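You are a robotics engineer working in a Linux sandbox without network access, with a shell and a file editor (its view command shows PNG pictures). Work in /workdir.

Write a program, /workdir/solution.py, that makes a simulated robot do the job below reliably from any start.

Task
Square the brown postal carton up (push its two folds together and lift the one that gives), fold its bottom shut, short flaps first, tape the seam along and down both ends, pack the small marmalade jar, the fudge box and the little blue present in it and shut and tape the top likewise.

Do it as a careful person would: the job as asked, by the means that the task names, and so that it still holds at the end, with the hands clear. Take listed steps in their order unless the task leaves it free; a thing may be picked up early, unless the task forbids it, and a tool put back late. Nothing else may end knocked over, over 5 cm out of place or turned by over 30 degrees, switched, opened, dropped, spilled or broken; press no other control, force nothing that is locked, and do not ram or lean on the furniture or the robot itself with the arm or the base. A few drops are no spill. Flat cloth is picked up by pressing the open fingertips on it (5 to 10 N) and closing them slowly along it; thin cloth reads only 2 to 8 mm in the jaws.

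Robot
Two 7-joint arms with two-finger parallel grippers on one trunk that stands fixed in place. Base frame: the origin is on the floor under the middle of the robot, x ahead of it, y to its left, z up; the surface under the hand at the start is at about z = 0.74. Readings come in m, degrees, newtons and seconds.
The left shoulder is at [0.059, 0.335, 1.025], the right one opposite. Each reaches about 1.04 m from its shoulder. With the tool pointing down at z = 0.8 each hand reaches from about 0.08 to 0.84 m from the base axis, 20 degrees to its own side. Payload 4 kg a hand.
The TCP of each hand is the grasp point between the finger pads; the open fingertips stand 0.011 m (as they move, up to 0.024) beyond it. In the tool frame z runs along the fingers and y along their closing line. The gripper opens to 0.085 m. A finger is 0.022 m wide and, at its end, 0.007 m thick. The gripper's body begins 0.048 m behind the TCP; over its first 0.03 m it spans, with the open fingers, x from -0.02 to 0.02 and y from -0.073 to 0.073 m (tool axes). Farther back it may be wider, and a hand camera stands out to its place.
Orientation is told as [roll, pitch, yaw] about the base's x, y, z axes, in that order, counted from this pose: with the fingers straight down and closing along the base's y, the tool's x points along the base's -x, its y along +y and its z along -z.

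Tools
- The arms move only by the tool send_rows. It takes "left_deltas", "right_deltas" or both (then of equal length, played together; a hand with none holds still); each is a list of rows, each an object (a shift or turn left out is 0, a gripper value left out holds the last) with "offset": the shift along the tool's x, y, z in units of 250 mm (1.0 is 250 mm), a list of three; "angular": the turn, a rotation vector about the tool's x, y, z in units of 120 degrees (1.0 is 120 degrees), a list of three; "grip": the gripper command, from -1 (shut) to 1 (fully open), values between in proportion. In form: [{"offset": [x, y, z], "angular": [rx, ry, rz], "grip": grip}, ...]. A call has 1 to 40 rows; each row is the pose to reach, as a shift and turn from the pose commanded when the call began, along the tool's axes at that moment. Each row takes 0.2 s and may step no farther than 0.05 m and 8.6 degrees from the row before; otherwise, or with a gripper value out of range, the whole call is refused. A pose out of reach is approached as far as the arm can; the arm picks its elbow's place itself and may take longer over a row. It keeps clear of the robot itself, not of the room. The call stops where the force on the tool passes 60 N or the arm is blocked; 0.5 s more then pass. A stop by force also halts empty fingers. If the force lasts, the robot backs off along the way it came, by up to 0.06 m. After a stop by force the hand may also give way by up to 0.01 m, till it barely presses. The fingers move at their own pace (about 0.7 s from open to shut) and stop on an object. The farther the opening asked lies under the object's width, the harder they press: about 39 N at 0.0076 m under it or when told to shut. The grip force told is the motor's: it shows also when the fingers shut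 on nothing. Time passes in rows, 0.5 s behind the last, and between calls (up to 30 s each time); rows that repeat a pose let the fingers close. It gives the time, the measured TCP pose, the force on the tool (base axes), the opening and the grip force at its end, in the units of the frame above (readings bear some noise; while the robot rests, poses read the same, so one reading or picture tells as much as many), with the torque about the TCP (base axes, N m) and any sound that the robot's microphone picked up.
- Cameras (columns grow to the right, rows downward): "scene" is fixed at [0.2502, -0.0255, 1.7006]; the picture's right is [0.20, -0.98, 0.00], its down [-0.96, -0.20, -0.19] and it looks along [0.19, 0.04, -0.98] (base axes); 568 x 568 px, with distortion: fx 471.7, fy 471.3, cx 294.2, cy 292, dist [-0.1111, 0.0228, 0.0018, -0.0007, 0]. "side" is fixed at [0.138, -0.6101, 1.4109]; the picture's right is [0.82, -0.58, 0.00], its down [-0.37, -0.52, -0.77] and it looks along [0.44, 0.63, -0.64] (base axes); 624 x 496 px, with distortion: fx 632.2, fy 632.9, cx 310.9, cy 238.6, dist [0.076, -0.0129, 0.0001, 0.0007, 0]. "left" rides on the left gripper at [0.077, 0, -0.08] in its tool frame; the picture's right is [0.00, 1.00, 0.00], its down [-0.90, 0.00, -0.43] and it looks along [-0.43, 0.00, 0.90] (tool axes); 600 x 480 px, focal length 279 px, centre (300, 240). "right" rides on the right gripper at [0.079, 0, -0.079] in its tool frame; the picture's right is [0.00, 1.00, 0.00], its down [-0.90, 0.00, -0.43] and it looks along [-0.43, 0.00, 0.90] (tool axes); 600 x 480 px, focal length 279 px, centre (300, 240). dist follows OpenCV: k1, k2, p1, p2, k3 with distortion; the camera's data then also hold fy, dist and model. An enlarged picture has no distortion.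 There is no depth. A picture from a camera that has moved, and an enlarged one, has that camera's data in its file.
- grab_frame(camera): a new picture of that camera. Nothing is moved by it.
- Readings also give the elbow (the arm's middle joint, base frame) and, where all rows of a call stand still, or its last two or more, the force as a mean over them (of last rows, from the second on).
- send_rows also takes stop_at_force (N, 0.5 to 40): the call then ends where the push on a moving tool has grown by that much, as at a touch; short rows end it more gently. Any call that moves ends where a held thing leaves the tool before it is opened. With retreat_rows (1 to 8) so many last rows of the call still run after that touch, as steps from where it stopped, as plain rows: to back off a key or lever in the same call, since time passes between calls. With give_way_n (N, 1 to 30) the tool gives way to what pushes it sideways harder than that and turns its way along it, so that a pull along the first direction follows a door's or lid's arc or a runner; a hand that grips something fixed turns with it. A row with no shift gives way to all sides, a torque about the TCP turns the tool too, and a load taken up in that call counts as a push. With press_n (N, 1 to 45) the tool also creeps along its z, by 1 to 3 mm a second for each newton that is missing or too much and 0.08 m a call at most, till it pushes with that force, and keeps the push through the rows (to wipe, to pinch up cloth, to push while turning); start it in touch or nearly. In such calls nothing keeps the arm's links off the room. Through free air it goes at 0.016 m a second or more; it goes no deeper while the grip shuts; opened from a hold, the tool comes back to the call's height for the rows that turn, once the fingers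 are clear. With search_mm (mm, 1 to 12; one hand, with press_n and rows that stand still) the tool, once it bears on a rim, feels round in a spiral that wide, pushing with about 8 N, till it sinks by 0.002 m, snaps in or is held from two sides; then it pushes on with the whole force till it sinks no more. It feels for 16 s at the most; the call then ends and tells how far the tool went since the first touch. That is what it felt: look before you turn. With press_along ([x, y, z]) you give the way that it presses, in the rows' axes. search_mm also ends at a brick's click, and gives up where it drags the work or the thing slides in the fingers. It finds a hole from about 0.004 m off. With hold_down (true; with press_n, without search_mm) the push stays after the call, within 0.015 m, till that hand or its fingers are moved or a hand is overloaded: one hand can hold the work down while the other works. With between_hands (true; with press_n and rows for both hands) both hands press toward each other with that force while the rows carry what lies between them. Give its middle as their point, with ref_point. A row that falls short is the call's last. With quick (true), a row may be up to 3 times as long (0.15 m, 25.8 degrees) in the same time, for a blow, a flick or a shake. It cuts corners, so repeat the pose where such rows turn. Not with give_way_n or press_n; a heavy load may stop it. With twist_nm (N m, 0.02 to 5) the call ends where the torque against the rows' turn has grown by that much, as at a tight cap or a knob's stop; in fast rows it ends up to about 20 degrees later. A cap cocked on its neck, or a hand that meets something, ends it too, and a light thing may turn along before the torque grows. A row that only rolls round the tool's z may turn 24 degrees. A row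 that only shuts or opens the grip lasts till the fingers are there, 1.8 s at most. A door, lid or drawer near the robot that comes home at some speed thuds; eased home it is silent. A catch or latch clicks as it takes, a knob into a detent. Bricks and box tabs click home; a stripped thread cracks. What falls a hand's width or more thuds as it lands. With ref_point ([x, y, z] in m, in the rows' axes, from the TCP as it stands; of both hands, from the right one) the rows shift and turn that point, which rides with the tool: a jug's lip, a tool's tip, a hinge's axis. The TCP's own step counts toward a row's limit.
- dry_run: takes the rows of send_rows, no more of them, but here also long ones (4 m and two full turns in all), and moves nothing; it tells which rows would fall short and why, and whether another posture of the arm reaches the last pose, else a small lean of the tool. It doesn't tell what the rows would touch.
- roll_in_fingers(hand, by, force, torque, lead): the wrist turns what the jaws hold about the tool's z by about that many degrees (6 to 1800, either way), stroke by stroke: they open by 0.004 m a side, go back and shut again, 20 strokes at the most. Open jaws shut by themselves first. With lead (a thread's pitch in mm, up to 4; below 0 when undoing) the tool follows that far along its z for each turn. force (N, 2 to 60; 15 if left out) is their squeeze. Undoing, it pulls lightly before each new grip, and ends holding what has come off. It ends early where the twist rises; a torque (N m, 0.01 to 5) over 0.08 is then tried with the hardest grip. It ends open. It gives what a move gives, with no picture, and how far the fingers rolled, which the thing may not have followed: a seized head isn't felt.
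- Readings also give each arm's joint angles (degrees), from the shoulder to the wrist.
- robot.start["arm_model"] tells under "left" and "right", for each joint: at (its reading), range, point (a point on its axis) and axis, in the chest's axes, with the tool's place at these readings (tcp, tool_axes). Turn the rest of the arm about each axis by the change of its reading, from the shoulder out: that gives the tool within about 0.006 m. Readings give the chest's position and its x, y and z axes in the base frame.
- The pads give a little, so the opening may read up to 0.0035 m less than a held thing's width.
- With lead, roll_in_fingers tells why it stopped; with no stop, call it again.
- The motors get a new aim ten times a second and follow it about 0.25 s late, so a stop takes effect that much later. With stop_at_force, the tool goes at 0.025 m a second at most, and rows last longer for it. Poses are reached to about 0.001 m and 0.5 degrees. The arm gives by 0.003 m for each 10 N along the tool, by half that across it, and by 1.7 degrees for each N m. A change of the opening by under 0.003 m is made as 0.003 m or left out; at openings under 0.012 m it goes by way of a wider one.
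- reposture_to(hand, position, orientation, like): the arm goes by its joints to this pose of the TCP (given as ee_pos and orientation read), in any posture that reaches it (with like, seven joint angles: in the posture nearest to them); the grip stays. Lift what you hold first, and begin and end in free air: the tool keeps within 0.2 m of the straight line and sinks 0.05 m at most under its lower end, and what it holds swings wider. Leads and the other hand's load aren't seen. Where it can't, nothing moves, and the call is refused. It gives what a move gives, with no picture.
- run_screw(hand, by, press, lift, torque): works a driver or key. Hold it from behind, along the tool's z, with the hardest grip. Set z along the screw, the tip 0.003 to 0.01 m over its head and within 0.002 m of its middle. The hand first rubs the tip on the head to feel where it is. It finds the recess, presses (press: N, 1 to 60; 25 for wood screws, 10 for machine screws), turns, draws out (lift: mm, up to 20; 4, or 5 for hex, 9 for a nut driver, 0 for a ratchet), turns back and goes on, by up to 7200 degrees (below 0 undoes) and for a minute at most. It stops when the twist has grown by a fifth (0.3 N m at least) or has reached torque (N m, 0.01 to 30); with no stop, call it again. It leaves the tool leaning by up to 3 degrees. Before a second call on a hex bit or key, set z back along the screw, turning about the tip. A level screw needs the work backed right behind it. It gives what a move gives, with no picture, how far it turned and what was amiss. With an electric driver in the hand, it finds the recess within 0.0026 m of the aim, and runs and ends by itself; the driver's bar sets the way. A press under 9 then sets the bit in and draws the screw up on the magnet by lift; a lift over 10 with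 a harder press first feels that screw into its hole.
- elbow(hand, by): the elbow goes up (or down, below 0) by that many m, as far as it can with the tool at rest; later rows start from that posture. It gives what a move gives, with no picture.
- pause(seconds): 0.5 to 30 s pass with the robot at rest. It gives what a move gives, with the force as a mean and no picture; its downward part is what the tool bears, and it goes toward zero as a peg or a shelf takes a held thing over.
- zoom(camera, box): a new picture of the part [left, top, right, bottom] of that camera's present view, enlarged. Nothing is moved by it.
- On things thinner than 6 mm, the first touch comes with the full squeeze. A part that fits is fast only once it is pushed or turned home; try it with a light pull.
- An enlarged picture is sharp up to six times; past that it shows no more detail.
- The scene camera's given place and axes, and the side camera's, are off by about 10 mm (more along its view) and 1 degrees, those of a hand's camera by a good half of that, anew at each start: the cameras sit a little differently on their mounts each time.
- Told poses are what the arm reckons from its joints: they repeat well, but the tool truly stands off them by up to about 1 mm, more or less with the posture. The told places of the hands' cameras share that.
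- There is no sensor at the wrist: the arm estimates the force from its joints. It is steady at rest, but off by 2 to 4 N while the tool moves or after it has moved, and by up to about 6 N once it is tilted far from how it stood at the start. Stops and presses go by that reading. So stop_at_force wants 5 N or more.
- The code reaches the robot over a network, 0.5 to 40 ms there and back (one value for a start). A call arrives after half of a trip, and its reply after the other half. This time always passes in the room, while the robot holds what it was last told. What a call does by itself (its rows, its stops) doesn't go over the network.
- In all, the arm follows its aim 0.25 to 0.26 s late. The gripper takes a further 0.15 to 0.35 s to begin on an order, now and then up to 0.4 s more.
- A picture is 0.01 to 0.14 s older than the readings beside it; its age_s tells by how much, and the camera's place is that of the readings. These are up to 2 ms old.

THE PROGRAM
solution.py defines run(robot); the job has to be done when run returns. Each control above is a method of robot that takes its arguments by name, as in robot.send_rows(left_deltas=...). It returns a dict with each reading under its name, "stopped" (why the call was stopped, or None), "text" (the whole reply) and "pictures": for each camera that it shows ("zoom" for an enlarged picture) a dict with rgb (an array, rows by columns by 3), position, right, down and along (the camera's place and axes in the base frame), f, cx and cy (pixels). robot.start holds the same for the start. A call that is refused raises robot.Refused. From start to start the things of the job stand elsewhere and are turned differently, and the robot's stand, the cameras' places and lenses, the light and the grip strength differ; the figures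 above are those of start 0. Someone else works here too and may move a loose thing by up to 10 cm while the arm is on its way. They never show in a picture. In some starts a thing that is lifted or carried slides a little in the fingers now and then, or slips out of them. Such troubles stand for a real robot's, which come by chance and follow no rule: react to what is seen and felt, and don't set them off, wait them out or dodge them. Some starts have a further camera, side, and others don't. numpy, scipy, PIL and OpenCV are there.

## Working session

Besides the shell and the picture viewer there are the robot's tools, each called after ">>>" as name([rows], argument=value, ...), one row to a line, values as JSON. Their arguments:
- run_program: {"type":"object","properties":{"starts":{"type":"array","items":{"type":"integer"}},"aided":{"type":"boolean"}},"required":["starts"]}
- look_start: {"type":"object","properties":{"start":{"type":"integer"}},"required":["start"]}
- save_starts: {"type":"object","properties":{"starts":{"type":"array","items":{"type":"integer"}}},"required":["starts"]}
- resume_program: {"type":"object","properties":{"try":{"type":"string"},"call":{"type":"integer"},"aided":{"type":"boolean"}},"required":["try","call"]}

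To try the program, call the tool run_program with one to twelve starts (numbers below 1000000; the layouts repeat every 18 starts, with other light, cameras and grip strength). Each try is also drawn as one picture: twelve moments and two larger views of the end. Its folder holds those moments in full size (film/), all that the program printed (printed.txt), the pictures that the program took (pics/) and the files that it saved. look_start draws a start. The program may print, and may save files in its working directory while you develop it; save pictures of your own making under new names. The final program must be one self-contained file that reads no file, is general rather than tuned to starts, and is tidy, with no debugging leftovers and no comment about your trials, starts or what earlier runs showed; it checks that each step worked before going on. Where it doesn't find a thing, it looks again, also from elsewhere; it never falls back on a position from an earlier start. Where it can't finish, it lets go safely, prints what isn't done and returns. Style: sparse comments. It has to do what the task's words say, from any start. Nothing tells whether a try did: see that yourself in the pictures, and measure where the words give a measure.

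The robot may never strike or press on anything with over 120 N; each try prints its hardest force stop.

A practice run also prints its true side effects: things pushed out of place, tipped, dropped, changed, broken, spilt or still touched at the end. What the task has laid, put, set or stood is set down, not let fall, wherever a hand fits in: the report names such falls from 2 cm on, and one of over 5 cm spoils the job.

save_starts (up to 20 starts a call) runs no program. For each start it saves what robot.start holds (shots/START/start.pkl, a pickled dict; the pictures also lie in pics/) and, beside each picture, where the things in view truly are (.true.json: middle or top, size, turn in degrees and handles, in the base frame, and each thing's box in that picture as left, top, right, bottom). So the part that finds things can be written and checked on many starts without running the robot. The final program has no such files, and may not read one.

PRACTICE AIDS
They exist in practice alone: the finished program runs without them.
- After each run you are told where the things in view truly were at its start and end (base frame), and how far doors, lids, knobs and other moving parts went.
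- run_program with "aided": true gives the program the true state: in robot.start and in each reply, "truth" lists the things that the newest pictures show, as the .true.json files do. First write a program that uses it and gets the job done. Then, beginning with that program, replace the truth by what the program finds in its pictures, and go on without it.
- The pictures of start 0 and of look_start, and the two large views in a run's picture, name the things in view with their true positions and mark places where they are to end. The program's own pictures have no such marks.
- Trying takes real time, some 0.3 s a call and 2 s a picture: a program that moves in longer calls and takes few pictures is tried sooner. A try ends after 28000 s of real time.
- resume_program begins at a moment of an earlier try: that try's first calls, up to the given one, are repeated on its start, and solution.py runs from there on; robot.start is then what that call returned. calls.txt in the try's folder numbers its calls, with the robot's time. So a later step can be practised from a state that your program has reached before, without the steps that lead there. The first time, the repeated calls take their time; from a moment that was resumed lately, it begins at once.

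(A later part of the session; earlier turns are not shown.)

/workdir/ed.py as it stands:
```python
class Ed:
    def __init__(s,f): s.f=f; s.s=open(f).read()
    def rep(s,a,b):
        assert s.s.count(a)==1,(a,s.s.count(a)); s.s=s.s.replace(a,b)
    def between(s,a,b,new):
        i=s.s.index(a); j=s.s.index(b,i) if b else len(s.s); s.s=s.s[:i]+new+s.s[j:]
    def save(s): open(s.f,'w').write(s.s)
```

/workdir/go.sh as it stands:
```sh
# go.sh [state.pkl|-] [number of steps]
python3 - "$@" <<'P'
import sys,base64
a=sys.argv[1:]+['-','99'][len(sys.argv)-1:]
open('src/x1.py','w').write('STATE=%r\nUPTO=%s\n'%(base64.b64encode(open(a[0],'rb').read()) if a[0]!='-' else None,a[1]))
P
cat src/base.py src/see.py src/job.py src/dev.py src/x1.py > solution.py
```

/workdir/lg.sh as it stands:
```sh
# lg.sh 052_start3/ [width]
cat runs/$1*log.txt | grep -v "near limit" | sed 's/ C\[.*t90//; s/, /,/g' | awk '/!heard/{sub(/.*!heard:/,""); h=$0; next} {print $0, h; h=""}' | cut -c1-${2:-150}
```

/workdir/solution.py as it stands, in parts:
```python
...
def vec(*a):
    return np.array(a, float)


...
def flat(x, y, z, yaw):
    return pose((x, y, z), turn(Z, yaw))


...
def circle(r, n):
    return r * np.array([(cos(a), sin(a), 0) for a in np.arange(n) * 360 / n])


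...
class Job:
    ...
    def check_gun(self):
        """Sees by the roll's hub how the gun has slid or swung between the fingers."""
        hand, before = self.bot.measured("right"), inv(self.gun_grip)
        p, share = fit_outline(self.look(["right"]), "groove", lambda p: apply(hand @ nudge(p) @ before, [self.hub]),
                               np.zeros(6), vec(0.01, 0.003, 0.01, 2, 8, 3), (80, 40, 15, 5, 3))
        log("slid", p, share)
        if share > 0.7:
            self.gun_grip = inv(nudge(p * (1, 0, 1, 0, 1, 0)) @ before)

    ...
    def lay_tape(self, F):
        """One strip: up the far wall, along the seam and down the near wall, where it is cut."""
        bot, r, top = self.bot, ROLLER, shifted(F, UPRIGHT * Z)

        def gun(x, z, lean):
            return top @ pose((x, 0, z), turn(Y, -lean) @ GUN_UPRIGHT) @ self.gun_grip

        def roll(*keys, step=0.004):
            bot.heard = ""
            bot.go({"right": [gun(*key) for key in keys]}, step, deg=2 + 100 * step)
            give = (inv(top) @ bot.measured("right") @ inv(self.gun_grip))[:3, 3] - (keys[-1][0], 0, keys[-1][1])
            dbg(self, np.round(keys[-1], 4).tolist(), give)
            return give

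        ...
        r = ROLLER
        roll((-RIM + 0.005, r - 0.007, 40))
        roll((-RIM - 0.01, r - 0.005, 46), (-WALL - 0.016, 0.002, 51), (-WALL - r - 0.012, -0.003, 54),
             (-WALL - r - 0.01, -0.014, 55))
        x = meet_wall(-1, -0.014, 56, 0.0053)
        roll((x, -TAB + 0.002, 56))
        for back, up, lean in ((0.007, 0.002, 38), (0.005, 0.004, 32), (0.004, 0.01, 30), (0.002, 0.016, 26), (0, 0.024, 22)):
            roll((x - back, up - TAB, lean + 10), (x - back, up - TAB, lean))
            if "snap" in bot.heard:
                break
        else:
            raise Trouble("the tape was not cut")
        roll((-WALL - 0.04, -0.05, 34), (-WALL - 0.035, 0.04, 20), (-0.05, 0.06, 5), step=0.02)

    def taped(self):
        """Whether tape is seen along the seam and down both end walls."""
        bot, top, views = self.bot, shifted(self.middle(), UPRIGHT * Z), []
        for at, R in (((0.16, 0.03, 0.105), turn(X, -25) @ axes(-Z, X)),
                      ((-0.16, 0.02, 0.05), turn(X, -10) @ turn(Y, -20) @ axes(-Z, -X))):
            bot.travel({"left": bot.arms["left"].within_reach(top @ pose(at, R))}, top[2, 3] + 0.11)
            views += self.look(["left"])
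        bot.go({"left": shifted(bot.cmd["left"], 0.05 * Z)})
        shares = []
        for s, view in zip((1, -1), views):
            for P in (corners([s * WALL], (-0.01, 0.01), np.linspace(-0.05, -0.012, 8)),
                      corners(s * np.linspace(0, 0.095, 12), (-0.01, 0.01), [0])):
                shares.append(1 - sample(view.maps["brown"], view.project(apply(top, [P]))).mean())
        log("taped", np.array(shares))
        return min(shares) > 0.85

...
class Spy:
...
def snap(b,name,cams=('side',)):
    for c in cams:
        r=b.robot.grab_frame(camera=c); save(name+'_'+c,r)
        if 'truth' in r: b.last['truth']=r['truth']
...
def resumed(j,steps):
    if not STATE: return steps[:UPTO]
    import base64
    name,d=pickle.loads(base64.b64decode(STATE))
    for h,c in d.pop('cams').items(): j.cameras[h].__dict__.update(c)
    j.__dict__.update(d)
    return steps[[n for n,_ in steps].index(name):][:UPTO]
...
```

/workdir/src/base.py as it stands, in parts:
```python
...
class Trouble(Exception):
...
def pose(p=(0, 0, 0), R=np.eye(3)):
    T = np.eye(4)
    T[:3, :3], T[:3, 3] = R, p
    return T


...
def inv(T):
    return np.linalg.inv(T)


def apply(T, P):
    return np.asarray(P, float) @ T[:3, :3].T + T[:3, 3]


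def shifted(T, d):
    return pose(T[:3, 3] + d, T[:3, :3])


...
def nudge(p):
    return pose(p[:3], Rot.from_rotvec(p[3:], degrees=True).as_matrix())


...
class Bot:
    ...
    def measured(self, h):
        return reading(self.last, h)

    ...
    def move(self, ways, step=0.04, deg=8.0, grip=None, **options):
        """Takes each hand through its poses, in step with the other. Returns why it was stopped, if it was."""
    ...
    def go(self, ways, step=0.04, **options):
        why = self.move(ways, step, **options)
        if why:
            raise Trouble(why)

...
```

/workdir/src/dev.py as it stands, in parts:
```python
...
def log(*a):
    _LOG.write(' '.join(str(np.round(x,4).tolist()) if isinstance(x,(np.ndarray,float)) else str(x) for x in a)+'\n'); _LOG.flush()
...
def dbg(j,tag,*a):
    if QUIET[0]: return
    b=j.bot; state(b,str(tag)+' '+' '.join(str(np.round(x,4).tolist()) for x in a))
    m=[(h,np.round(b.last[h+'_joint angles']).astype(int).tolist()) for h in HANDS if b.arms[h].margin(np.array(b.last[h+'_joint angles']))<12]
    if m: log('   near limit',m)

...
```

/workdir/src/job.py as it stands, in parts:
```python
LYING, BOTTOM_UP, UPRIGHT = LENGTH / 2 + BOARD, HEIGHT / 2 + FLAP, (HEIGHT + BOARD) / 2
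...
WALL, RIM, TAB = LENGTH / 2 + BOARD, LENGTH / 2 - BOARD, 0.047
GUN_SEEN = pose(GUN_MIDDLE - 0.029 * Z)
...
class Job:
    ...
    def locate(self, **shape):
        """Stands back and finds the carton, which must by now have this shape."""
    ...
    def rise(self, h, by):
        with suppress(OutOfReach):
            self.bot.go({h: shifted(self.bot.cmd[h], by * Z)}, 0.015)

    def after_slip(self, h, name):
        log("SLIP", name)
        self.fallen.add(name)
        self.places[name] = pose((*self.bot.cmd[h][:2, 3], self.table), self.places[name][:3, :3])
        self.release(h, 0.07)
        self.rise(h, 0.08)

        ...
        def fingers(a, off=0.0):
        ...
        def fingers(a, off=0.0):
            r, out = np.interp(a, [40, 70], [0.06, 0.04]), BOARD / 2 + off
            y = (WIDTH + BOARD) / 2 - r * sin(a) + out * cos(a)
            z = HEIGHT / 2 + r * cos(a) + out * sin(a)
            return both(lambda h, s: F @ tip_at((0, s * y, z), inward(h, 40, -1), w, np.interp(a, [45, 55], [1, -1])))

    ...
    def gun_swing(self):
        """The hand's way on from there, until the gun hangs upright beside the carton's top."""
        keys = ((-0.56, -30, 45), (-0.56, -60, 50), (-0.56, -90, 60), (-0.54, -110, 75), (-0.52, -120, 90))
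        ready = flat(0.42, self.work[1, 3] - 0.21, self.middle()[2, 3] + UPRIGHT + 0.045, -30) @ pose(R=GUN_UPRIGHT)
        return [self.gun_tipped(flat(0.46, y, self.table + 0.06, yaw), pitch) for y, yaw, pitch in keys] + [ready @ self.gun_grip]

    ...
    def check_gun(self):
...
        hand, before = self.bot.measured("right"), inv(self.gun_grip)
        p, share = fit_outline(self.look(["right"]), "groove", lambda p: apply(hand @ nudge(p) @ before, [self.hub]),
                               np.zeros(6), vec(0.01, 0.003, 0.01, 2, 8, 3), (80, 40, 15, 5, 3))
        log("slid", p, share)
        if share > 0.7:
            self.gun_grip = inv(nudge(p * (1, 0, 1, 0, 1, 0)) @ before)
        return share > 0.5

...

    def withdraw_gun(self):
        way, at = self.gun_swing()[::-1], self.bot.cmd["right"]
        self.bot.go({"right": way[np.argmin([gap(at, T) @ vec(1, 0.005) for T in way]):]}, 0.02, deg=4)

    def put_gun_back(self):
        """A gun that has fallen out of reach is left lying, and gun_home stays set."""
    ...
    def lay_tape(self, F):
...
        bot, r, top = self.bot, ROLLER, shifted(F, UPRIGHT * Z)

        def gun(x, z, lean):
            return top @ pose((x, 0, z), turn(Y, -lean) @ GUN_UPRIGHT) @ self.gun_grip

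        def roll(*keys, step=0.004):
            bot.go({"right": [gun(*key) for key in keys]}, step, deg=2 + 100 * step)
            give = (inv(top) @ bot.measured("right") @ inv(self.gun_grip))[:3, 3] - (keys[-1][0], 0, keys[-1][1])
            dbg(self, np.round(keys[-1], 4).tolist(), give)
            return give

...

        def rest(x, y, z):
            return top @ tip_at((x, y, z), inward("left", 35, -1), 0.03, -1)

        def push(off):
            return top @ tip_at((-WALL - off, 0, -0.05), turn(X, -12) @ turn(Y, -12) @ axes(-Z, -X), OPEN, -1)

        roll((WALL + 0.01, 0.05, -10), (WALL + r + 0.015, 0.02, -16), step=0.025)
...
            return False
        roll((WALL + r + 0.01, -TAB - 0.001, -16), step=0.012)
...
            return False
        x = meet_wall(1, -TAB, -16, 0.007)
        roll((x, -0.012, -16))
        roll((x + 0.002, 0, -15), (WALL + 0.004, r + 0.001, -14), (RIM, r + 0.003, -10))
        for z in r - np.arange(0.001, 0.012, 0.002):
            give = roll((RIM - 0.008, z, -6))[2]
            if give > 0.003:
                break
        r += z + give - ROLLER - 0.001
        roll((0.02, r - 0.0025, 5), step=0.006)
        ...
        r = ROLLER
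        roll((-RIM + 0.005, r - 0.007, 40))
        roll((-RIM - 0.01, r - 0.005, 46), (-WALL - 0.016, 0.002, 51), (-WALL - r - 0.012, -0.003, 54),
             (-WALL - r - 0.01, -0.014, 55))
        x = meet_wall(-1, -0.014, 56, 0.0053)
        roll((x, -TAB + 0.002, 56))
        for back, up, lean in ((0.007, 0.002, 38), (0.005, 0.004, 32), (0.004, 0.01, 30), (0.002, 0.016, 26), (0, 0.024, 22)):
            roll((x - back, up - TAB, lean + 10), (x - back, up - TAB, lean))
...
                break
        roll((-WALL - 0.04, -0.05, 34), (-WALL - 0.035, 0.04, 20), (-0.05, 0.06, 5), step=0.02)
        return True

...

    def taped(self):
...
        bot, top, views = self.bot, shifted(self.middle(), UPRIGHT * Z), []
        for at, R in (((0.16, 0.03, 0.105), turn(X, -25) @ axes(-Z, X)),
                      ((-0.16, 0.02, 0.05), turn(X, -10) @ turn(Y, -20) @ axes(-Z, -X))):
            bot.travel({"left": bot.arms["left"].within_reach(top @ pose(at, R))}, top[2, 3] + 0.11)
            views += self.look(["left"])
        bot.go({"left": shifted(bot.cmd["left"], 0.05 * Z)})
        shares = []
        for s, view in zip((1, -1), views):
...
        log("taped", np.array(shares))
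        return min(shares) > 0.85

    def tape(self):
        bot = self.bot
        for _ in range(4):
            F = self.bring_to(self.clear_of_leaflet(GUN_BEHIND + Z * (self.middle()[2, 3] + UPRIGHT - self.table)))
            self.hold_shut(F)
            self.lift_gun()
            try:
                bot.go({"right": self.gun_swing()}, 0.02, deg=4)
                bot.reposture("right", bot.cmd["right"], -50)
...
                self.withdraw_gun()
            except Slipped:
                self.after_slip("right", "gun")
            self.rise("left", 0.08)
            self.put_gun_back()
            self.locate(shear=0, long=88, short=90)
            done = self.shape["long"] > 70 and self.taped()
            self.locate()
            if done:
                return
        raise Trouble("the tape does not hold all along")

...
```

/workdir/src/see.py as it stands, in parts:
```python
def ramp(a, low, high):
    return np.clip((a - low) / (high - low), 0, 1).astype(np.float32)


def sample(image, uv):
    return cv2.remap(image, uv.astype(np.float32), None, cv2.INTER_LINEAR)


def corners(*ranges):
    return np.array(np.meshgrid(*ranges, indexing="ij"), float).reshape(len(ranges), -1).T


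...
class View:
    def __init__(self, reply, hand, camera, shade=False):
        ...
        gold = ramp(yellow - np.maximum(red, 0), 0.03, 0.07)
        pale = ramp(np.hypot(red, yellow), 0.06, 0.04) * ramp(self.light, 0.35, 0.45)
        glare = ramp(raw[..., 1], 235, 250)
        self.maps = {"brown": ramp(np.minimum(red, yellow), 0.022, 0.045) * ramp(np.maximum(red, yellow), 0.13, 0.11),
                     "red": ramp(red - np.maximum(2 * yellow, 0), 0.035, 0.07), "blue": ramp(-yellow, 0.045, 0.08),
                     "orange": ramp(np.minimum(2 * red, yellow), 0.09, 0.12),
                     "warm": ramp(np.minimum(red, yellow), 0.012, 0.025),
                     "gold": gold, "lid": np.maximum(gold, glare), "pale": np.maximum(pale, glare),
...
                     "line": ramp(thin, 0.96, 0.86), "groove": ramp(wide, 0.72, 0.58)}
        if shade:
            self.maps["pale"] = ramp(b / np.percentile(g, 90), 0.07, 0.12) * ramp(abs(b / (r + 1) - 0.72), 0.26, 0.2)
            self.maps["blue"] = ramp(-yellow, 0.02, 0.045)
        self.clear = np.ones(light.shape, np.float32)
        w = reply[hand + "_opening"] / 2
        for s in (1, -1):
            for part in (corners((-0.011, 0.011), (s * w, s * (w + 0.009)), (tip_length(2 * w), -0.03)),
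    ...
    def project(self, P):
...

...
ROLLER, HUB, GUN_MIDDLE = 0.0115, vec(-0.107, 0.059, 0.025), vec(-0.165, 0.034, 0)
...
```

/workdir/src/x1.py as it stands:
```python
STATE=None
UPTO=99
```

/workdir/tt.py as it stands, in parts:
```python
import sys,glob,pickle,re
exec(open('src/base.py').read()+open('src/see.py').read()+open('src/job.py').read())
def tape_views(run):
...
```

```bash
cd /workdir && python3 - <<'E'
from ed import Ed
e=Ed('src/see.py')
e.rep('''                     "not black": ramp(self.light + 6 * np.maximum(red, 0), 0.35, 0.75),''','''                     "not black": ramp(self.light + 6 * np.maximum(red, 0), 0.35, 0.75), "tint": red + yellow,''')
e.save()
e=Ed('src/job.py')
e.rep('''        """Sees by the roll's hub how the gun has slid or swung between the fingers."""''','''        """Sees by the roll's hub how the gun has slid or swung between the fingers. False if it has gone too far."""''')
e.rep('''            self.gun_grip = inv(nudge(p * (1, 0, 1, 0, 1, 0)) @ before)
''','''            self.gun_grip = inv(nudge(p * (1, 0, 1, 0, 1, 0)) @ before)
        return share > 0.5

    def feel_gun(self):
        """Touches the table with the hanging gun's roller, to learn how far the handle has slid."""
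        bot, (hanging, ready) = self.bot, self.gun_swing()[-2:]
        high = [shifted(T, Z * (ready[2, 3] + 0.08 - T[2, 3])) for T in (bot.cmd["right"], ready)]
        bot.go({"right": high + [shifted(hanging, 0.11 * Z)]}, 0.02, deg=4)
        bot.move({"right": shifted(hanging, -0.035 * Z)}, 0.005, stop_at_force=6)
        slide = apply(bot.measured("right") @ inv(self.gun_grip), ROLLER * X)[2] - self.table
        dbg(self, "slide", slide)
        self.gun_grip = pose(-slide * X) @ self.gun_grip
''')
e.rep('''        """One strip: up the far wall, along the seam and down the near wall, where it is cut."""
        bot, r, top = self.bot, ROLLER, shifted(F, UPRIGHT * Z)
''','''        """One strip: up the far wall, along the seam and down the near wall, where it is cut. False if not begun."""
        bot, r, top = self.bot, ROLLER, shifted(F, UPRIGHT * Z)
''')
e.rep('''            bot.heard = ""
            bot.go({"right": [gun(*key)''','''            bot.go({"right": [gun(*key)''')
e.rep('''        roll((WALL + r + 0.01, -TAB - 0.001, -16), step=0.012)
        self.check_gun()
''','''        if not self.check_gun():
            return False
        roll((WALL + r + 0.01, -TAB - 0.001, -16), step=0.012)
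        if not self.check_gun():
            return False
''')
e.rep('''            if "snap" in bot.heard:
                break
        else:
            raise Trouble("the tape was not cut")
        roll((-WALL - 0.04, -0.05, 34), (-WALL - 0.035, 0.04, 20), (-0.05, 0.06, 5), step=0.02)
''','''            if self.tape_cut():
                break
        roll((-WALL - 0.04, -0.05, 34), (-WALL - 0.035, 0.04, 20), (-0.05, 0.06, 5), step=0.02)
        return True

    def tape_cut(self):
        """The tape is heard to rip as it comes off the roll, and to snap on the blade."""
        return self.bot.heard.rfind("snap") >= self.bot.heard.rfind("rip")
''')
e.between('''        shares = []
        for s, view in zip((1, -1), views):''','''    def tape(self):''','''        shares = []
        for s, view in zip((1, -1), views):
            for P in (corners([s * WALL], [0], np.linspace(-0.045, -0.012, 8)), corners(s * np.linspace(0, 0.095, 12), [0], [0])):
                tape, card = (sample(view.maps["tint"], view.project(apply(top, [P + y * Y, P - y * Y]))) for y in (0.01, 0.045))
                shares.append(np.mean(tape > 1.2 * np.median(card)))
        log("taped", np.array(shares))
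        return min(shares) > 0.85

''')
e.rep('''        """Whether tape is seen along the seam and down both end walls."""''','''        """Whether tape, of a deeper brown than the card, is seen along the seam and down both end walls."""''')
e.rep('''                self.lay_tape(F)
                self.withdraw_gun()
            except Slipped:
                self.after_slip("right", "gun")
            self.rise("left", 0.08)
            self.put_gun_back()
''','''                if not (self.check_gun() and self.lay_tape(F) and self.check_gun()):
                    self.feel_gun()
                self.withdraw_gun()
            except Slipped:
                self.after_slip("right", "gun")
            self.rise("left", 0.08)
            self.put_gun_back()
''')
e.save()
E
grep -n "def withdraw_gun" -A4 src/job.py; bash lg.sh 059_start4/ 150 | sed -n '/== tape the bottom/,/== turn it upright/p' | cut -c1-130 | tail -32; bash lg.sh 060_start4/ 130 | tail -8
```

```text
523:    def withdraw_gun(self):
524-        way, at = self.gun_swing()[::-1], self.bot.cmd["right"]
525-        self.bot.go({"right": way[np.argmin([gap(at, T) @ vec(1, 0.005) for T in way]):]}, 0.02, deg=4)
526-
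527-    def put_gun_back(self):
SLIP gun thud STOP row 19 (right hand): the held thing left the tool; the commanded
  #108 fallen [0.601,-0.58,0.863] yaw 117 tilt 85 gy_z 0.4 score 0.37 true yaw -170 tilt 175 handle err [-32.  11.  39.] 
  #114 fallen [0.579,-0.633,0.767] yaw -170 tilt 174 gy_z 0.1 score 0.55 true yaw -171 tilt 176 handle err [ 1. -3.  0.] 
#117 drag 0.022  FL[-1,1,1] FR[-2,1,-2] g[-81,-18,13] 
#118 dragged 0.022  FL[-1,0,1] FR[1,-1,-1] g[-80,-17,14] 
  #126 fallen [0.466,-0.582,0.77] yaw -170 tilt 172 gy_z 0.1 score 0.57 true yaw -170 tilt 176 handle err [-0. -2.  2.] 
#129 drag 0.022  FL[-1,-1,2] FR[-2,2,0] g[-82,-18,15] 
#131 dragged 0.022  FL[-1,-1,2] FR[-2,1,-3] g[-82,-18,15] 
  #139 fallen [0.466,-0.58,0.773] yaw -69 tilt 172 gy_z 0.1 score 0.55 true yaw -70 tilt 176 handle err [-1.  1.  3.] 
#142 drag 0.022  FL[-1,0,3] FR[-1,0,0] g[-84,-18,16] 
#143 dragged 0.022  FL[-1,1,2] FR[-4,0,1] g[-84,-18,7] 
  #151 fallen [0.43,-0.569,0.796] yaw -78 tilt 91 gy_z -0.9 score 0.82 true yaw -79 tilt 90 handle err [-0. -9. -0.] 
#154 drag 0.0335  FL[-2,0,2] FR[-3,0,-1] 
#155 dragged 0.0335  FL[-1,-1,2] FR[-2,0,-1] 
  #163 fallen [0.426,-0.568,0.797] yaw -46 tilt 91 gy_z -0.9 score 0.74 true yaw -45 tilt 90 handle err [ 4. -3.  2.] 
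#166 drag 0.034  FL[-1,0,3] FR[-3,1,-1] 
#167 dragged 0.0335  FL[-2,1,4] FR[-3,0,-2] 
  #175 fallen [0.412,-0.577,0.769] yaw -73 tilt 1 gy_z -0.0 score 1.12 true yaw -73 tilt 0 handle err [ 0. -0.  1.] 
#178 drag 0.022  FL[-2,0,1] FR[-2,0,-3] g[82,-17,4] 
#179 dragged 0.022  FL[-2,0,1] FR[-1,1,-1] g[83,-18,4] 
  #187 fallen [0.411,-0.577,0.769] yaw 1 tilt 5 gy_z -0.1 score 1.04 true yaw 0 tilt 0 handle err [ 1. -1. -4.] 
  #189 spot gun [0.411,-0.578] 0 score 0.79 ease 57 err [ 0.2 -1.4] 0 
  #191 spot gun [0.411,-0.578] 0 score 0.80 ease 57 err [ 0.2 -1.4] 0 
  #194 spot gun [0.413,-0.578] 0 score 0.53 ease 0 err [ 2.2 -1.4] 0 
#195 grasp 0.022 20.8  FL[0,0,3] FR[-2,0,0] g[36,-17,4] 
hub [-0.105,0.0582,0.0268,-0.4706,0.4305,0.0] 1.0 
slid [0.0001,0.0002,0.0006,-0.4288,-0.7182,0.5254] 1.0 
  #203 spot gun [0.416,-0.604] 1 score 0.77 ease 61 err [ 0.2 -1.6] 0 
  #207 fit [0.434,-0.176] [11.4,-0.7,82.5] 0.94 err [-0.1  1.1] yaw -169.0 shear -0  
taped [1.0,0.9004999995231628,1.0,1.0] 
  #216 fit [0.434,-0.176] [11.3,-0.7,81.5] 0.94 err [-0.3  1.2] yaw -169.0 shear -0  
== turn it upright #216 555.4 
[-0.1188,-0.0038,-0.0424] 
#3 (np.float64(-0.11599999999999999),np.float64(-0.042),32) [-0.0049,0.0008,0.0009]  FL[-3,3,18] FR[-8,-2,-3] g[45,-14,5] snap
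#6 (np.float64(-0.11599999999999999),np.float64(-0.039),32) [-0.0035,0.0001,-0.0001]  FL[-3,3,17] FR[-6,0,-4] g[44,-14,6] 
#7 (np.float64(-0.11599999999999999),np.float64(-0.036000000000000004),32) [-0.0036,0.0003,-0.001]  FL[-3,2,17] FR[-5,0,-6] g[45,-
#8 (np.float64(-0.11599999999999999),np.float64(-0.033),32) [-0.0033,0.0001,-0.0003]  FL[-3,2,17] FR[-4,0,-7] g[45,-13,6] 
#9 (np.float64(-0.11599999999999999),np.float64(-0.030000000000000002),32) [-0.0035,0.0002,-0.0009]  FL[-3,2,17] FR[-5,1,-6] g[45,
#10 (np.float64(-0.11599999999999999),np.float64(-0.026000000000000002),32) [-0.0034,0.0004,-0.0012]  FL[-3,3,17] FR[-6,1,-7] g[45
#11 (np.float64(-0.11599999999999999),np.float64(-0.022000000000000002),32) [-0.0033,0.0006,-0.0008]  FL[-3,3,17] FR[-6,2,-7] g[45
```

```bash
cd /workdir && python3 - <<'E'
from ed import Ed
e=Ed('src/job.py')
e.rep('''            if self.tape_cut():
                break
''','''            if self.tape_cut():
                break
            self.check_gun()
''')
e.rep('''done = self.shape["long"] > 70 and self.taped()''','''done = self.shape["long"] > 70 and self.tape_cut() and self.taped()''')
e.rep('''"the tape does not hold all along"''','''"no whole strip of tape could be laid and cut"''')
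e.save()
E
sed -n 294,304p runs/066_start19/calls.txt | cut -c1-150; cat src/x2.py; bash lg.sh 066_start19/ 170 | grep -m2 "spot gun"
cat > src/x2.py <<'E'

def run(robot):
    j=Job(Spy(robot)); b=j.bot
    resumed(j,[("tape the top",None)])
    j.carton=flat(.438,-.177,j.table,13.2); j.gun_home=flat(.473,-.55,j.table,-10)@inv(GUN_SEEN)
    j.hub=apply(nudge(vec(-0.1063,0.0608,0.0258,0.1106,0.1795,0.0001)),circle(.036,36)); b.holding['right']=('gun',.022)
    ok=j.check_gun(); dbg(j,'check',ok)
    j.feel_gun(); snap(b,'felt',('scene',))
    j.withdraw_gun(); dbg(j,'withdrawn')
    j.rise('left',.08); j.put_gun_back(); dbg(j,'back',j.gun_home is None)
    j.locate(shear=0, long=88, short=90); j.taped(); j.locate()
E
sh go.sh runs/066_start19/state227.pkl && cat src/x2.py >> solution.py
```

```text
294 710.6 s send_rows
295 710.6 s grab_frame
296 712.4 s send_rows
297 712.4 s grab_frame
298 716.8 s send_rows
299 725.3 s send_rows
300 726.0 s send_rows
301 728.1 s reposture_to
302 731.9 s send_rows
303 733.6 s send_rows
304 733.6 s grab_frame

def run(robot):
    j=Job(Spy(robot)); resumed(j,[("tape the top",0)]); bot=j.bot
    top=shifted(j.middle(),UPRIGHT*Z)
    def roll(*keys):
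        bot.go({"right":[top@pose((x,0,z),turn(Y,-l)@GUN_UPRIGHT)@GUN_GRIP for x,z,l in keys]},.004,deg=2.4)
        dbg(j,keys[-1],(inv(top)@bot.measured("right")@inv(GUN_GRIP))[:3,3]-(keys[-1][0],0,keys[-1][1]))
    p=(inv(top)@bot.measured("right")@inv(GUN_GRIP))[:3,3]; log(p)
    x,z=round(p[0],3),round(p[2],3)
    roll((x+.003,z,32))
    zoom(bot,'z1',apply(top,(-.12,0,-.03)),120)
    for dz in (.003,.006,.009,.012,.016,.02): roll((x+.003,z+dz,32))
  #61 spot gun [0.473,-0.553] -12 score 0.81 ease 60 err [0.4 1.5] 1 
  #64 spot gun [0.473,-0.554] -12 score 0.44 ease 0 err [1.2 1. ] 1 
```

>>> resume_program(try="066_start19", call=301, aided=true)

```text
start 19: the program crashed; ended at 728 s after 3 calls; force stops 0; side effects: parcel back top is still touched; parcel front top is still touched; parcel gun is still touched; picture: runs/067_start19/film.png
truly, at the start (base frame, m): brown postal carton middle [0.425, -0.195, 0.742], turned -92.0 degrees; small marmalade jar middle [0.585, 0.222, 0.772], turned -20.0 degrees; brown postal carton inside top [0.375, -0.194, 0.818], turned -92.0 degrees; fudge box middle [0.558, 0.146, 0.76], turned -17.0 degrees; little blue present middle [0.531, 0.071, 0.762], turned -22.0 degrees; red present tray middle [0.558, 0.146, 0.746], turned -20.0 degrees; brown postal carton back wall middle [0.421, -0.345, 0.751], turned to 178.0 degrees (shut 90.0, open 0.0); brown postal carton back top flap middle [0.515, -0.348, 0.751], turned to 0.0 degrees (shut 90.0, open 0.0); brown postal carton back bottom flap middle [0.327, -0.343, 0.751], turned to 0.0 degrees (shut 90.0, open 0.0); brown postal carton left wall middle [0.426, -0.165, 0.748], turned to 2.0 degrees (shut 90.0, open 0.0); brown postal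 carton front top flap middle [0.519, -0.198, 0.742], turned to 0.0 degrees (shut 90.0, open 0.0); brown postal carton left top flap middle [0.516, -0.168, 0.748], turned to 0.0 degrees (shut 90.0, open 0.0); brown postal carton front bottom flap middle [0.331, -0.193, 0.742], turned to 0.0 degrees (shut 90.0, open 0.0); brown postal carton left bottom flap middle [0.336, -0.163, 0.748], turned to 0.0 degrees (shut 90.0, open 0.0); red tape gun middle [0.498, -0.543, 0.769], turned -13.0 degrees
truly, at the end (base frame, m): brown postal carton middle [0.422, -0.102, 0.797], turned 13.0 degrees; small marmalade jar middle [0.432, -0.179, 0.772], turned -51.0 degrees; brown postal carton inside top [0.438, -0.177, 0.748], turned 13.0 degrees; fudge box middle [0.477, -0.123, 0.763], turned 8.0 degrees; little blue present middle [0.502, -0.198, 0.765], turned 1.0 degrees; brown postal carton left top flap middle [0.371, -0.192, 0.849], turned to 90.0 degrees (shut 90.0, open 0.0); brown postal carton back top flap middle [0.446, -0.215, 0.853], turned to 90.2 degrees (shut 90.0, open 0.0); brown postal carton front top flap middle [0.43, -0.139, 0.853], turned to 90.3 degrees (shut 90.0, open 0.0); brown postal carton left wall middle [0.334, -0.2, 0.797], turned to 90.4 degrees (shut 90.0, open 0.0); brown postal carton right top flap middle [0.505, -0.162, 0.849], turned to 90.0 degrees (shut 90.0, open 0.0); brown postal carton back wall middle [0.454, -0.252, 0.797], turned to 89.6 degrees (shut 90.0, open 0.0); brown postal carton left bottom flap middle [0.371, -0.192, 0.745], turned to 89.7 degrees (shut 90.0, open 0.0); brown postal carton back bottom flap middle [0.446, -0.215, 0.742], turned to 90.0 degrees (shut 90.0, open 0.0); brown postal carton front bottom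 flap middle [0.43, -0.139, 0.742], turned to 90.0 degrees (shut 90.0, open 0.0); red tape gun middle [0.463, -0.414, 0.95], turned -125.0 degrees; brown postal carton right wall middle [0.542, -0.154, 0.797], turned to 90.4 degrees (shut 90.0, open 0.0)
truly, parts that move: brown postal carton back wall turns from 90 (shut) to 0 (open) degrees: 178 at the start, 46.8 to 178 on the way, 89.6 at the end; brown postal carton back top flap turns from 90 (shut) to 0 (open) degrees: 0 at the start, 0 to 90.3 on the way, 90.2 at the end; brown postal carton back bottom flap turns from 90 (shut) to 0 (open) degrees: 0 at the start, 0 to 90.3 on the way, 90 at the end; brown postal carton left wall turns from 90 (shut) to 0 (open) degrees: 2 at the start, 2 to 133.2 on the way, 90.4 at the end; brown postal carton front top flap turns from 90 (shut) to 0 (open) degrees: 0 at the start, -1.1 to 90.3 on the way, 90.3 at the end; brown postal carton left top flap turns from 90 (shut) to 0 (open) degrees: 0 at the start, 0 to 141.8 on the way, 90 at the end; brown postal carton front bottom flap turns from 90 (shut) to 0 (open) degrees: 0 at the start, 0 to 90.3 on the way, 90 at the end; brown postal carton left bottom flap turns from 90 (shut) to 0 (open) degrees: 0 at the start, 0 to 140.2 on the way, 89.7 at the end
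Traceback (most recent call last):
numpy._core._exceptions._UFuncOutputCastingError: Cannot cast ufunc 'multiply' output from dtype('float64') to dtype('bool') with casting rule 'same_kind'

During handling of the above exception, another exception occurred:

Traceback (most recent call last):
  File "solution.py", line 1502, in run
    ok=j.check_gun(); dbg(j,'check',ok)
                      ~~~^^^^^^^^^^^^^^
  File "solution.py", line 1458, in dbg
    b=j.bot; state(b,str(tag)+' '+' '.join(str(np.round(x,4).tolist()) for x in a))
                                  ~~~~~~~~^^^^^^^^^^^^^^^^^^^^^^^^^^^^^^^^^^^^^^^^
  File "solution.py", line 1458, in <genexpr>
    b=j.bot; state(b,str(tag)+' '+' '.join(str(np.round(x,4).tolist()) for x in a))
                                               ~~~~~~~~^^^^^
numpy._core._exceptions._UFuncOutputCastingError: Cannot cast ufunc 'multiply' output from dtype('float64') to dtype('bool') with casting rule 'same_kind'
```

```bash
cd /workdir && bash lg.sh 067_start19/ 170
```

```text
slid [0.0076,0.0024,0.013,0.4278,-0.8935,1.8373] 0.0519 
```

```bash
cd /workdir && sed -i "s/dbg(j,'check',ok)/dbg(j,'check',int(ok))/; s/j.gun_home is None)/int(j.gun_home is None))/" src/x2.py && sh go.sh runs/066_start19/state227.pkl && cat src/x2.py >> solution.py
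```

```text
(no output)
```

>>> resume_program(try="066_start19", call=301, aided=true)

```text
start 19: the program ran to its end; ended at 782 s after 27 calls; force stops 0; side effects: none; picture: runs/068_start19/film.png
truly, at the start (base frame, m): brown postal carton middle [0.425, -0.195, 0.742], turned -92.0 degrees; small marmalade jar middle [0.585, 0.222, 0.772], turned -20.0 degrees; brown postal carton inside top [0.375, -0.194, 0.818], turned -92.0 degrees; fudge box middle [0.558, 0.146, 0.76], turned -17.0 degrees; little blue present middle [0.531, 0.071, 0.762], turned -22.0 degrees; red present tray middle [0.558, 0.146, 0.746], turned -20.0 degrees; brown postal carton back wall middle [0.421, -0.345, 0.751], turned to 178.0 degrees (shut 90.0, open 0.0); brown postal carton back top flap middle [0.515, -0.348, 0.751], turned to 0.0 degrees (shut 90.0, open 0.0); brown postal carton back bottom flap middle [0.327, -0.343, 0.751], turned to 0.0 degrees (shut 90.0, open 0.0); brown postal carton left wall middle [0.426, -0.165, 0.748], turned to 2.0 degrees (shut 90.0, open 0.0); brown postal carton front top flap middle [0.519, -0.198, 0.742], turned to 0.0 degrees (shut 90.0, open 0.0); brown postal carton left top flap middle [0.516, -0.168, 0.748], turned to 0.0 degrees (shut 90.0, open 0.0); brown postal carton front bottom flap middle [0.331, -0.193, 0.742], turned to 0.0 degrees (shut 90.0, open 0.0); brown postal carton left bottom flap middle [0.336, -0.163, 0.748], turned to 0.0 degrees (shut 90.0, open 0.0); red tape gun middle [0.498, -0.543, 0.769], turned -13.0 degrees
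truly, at the end (base frame, m): brown postal carton middle [0.422, -0.102, 0.797], turned 13.0 degrees; brown postal carton back top flap middle [0.446, -0.215, 0.853], turned to 90.2 degrees (shut 90.0, open 0.0); brown postal carton front top flap middle [0.43, -0.139, 0.853], turned to 90.3 degrees (shut 90.0, open 0.0); brown postal carton left top flap middle [0.371, -0.192, 0.849], turned to 90.0 degrees (shut 90.0, open 0.0); brown postal carton right top flap middle [0.505, -0.161, 0.849], turned to 90.0 degrees (shut 90.0, open 0.0); brown postal carton back wall middle [0.454, -0.252, 0.797], turned to 89.6 degrees (shut 90.0, open 0.0); brown postal carton left wall middle [0.334, -0.2, 0.797], turned to 90.4 degrees (shut 90.0, open 0.0); brown postal carton right wall middle [0.542, -0.154, 0.797], turned to 90.4 degrees (shut 90.0, open 0.0); red tape gun middle [0.499, -0.536, 0.769], turned -11.0 degrees; red present tray middle [0.558, 0.146, 0.746], turned -20.0 degrees; brown postal carton front bottom flap middle [0.43, -0.139, 0.742], turned to 90.0 degrees (shut 90.0, open 0.0)
truly, parts that move: brown postal carton back wall turns from 90 (shut) to 0 (open) degrees: 178 at the start, 89.6 to 178 on the way, 89.6 at the end; brown postal carton back top flap turns from 90 (shut) to 0 (open) degrees: 0 at the start, 0 to 90.2 on the way, 90.2 at the end; brown postal carton back bottom flap turns from 90 (shut) to 0 (open) degrees: 0 at the start, 0 to 90 on the way, 90 at the end; brown postal carton left wall turns from 90 (shut) to 0 (open) degrees: 2 at the start, 2 to 90.4 on the way, 90.4 at the end; brown postal carton front top flap turns from 90 (shut) to 0 (open) degrees: 0 at the start, 0 to 90.3 on the way, 90.3 at the end; brown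 postal carton left top flap turns from 90 (shut) to 0 (open) degrees: 0 at the start, 0 to 90 on the way, 90 at the end; brown postal carton front bottom flap turns from 90 (shut) to 0 (open) degrees: 0 at the start, 0 to 90 on the way, 90 at the end; brown postal carton left bottom flap turns from 90 (shut) to 0 (open) degrees: 0 at the start, 0 to 0 on the way, 0 at the end
```

```bash
cd /workdir && bash lg.sh 068_start19/ 170
```

```text
slid [0.0119,0.0031,0.0031,-0.4002,-4.2849,1.4167] 0.1316 
#3 check 0  FL[-2,1,8] FR[2,2,-1] g[127,-17,1] 
   #5  STOP row 11 (right hand): the force on the tool changed by as much as 
#5 slide 0.0929  FL[-2,0,2] FR[0,1,1] g[127,-17,0] 
#7 withdrawn   FL[-1,0,2] FR[-1,-1,-2] g[129,-18,7] 
slid [0.0,0.0,0.0,0.0,0.0,0.0] 0.0 
  #14 spot gun [0.474,-0.547] -10 score 0.80 ease 60 err [0.5 1.9] 1 
#14 back 1  FL[-1,-1,0] FR[1,0,0] 
  #18 fit [0.437,-0.177] [13.3,0.3,79.5] 0.98 err [-0.5 -0.3] yaw 13.0 shear -0  
taped [1.0,1.0,1.0,1.0] 
  #27 fit [0.437,-0.177] [13.2,0.0,79.1] 0.98 err [-0.7  0. ] yaw 13.0 shear -0  
```

```bash
cd /workdir && sh go.sh
```

```text
(no output)
```

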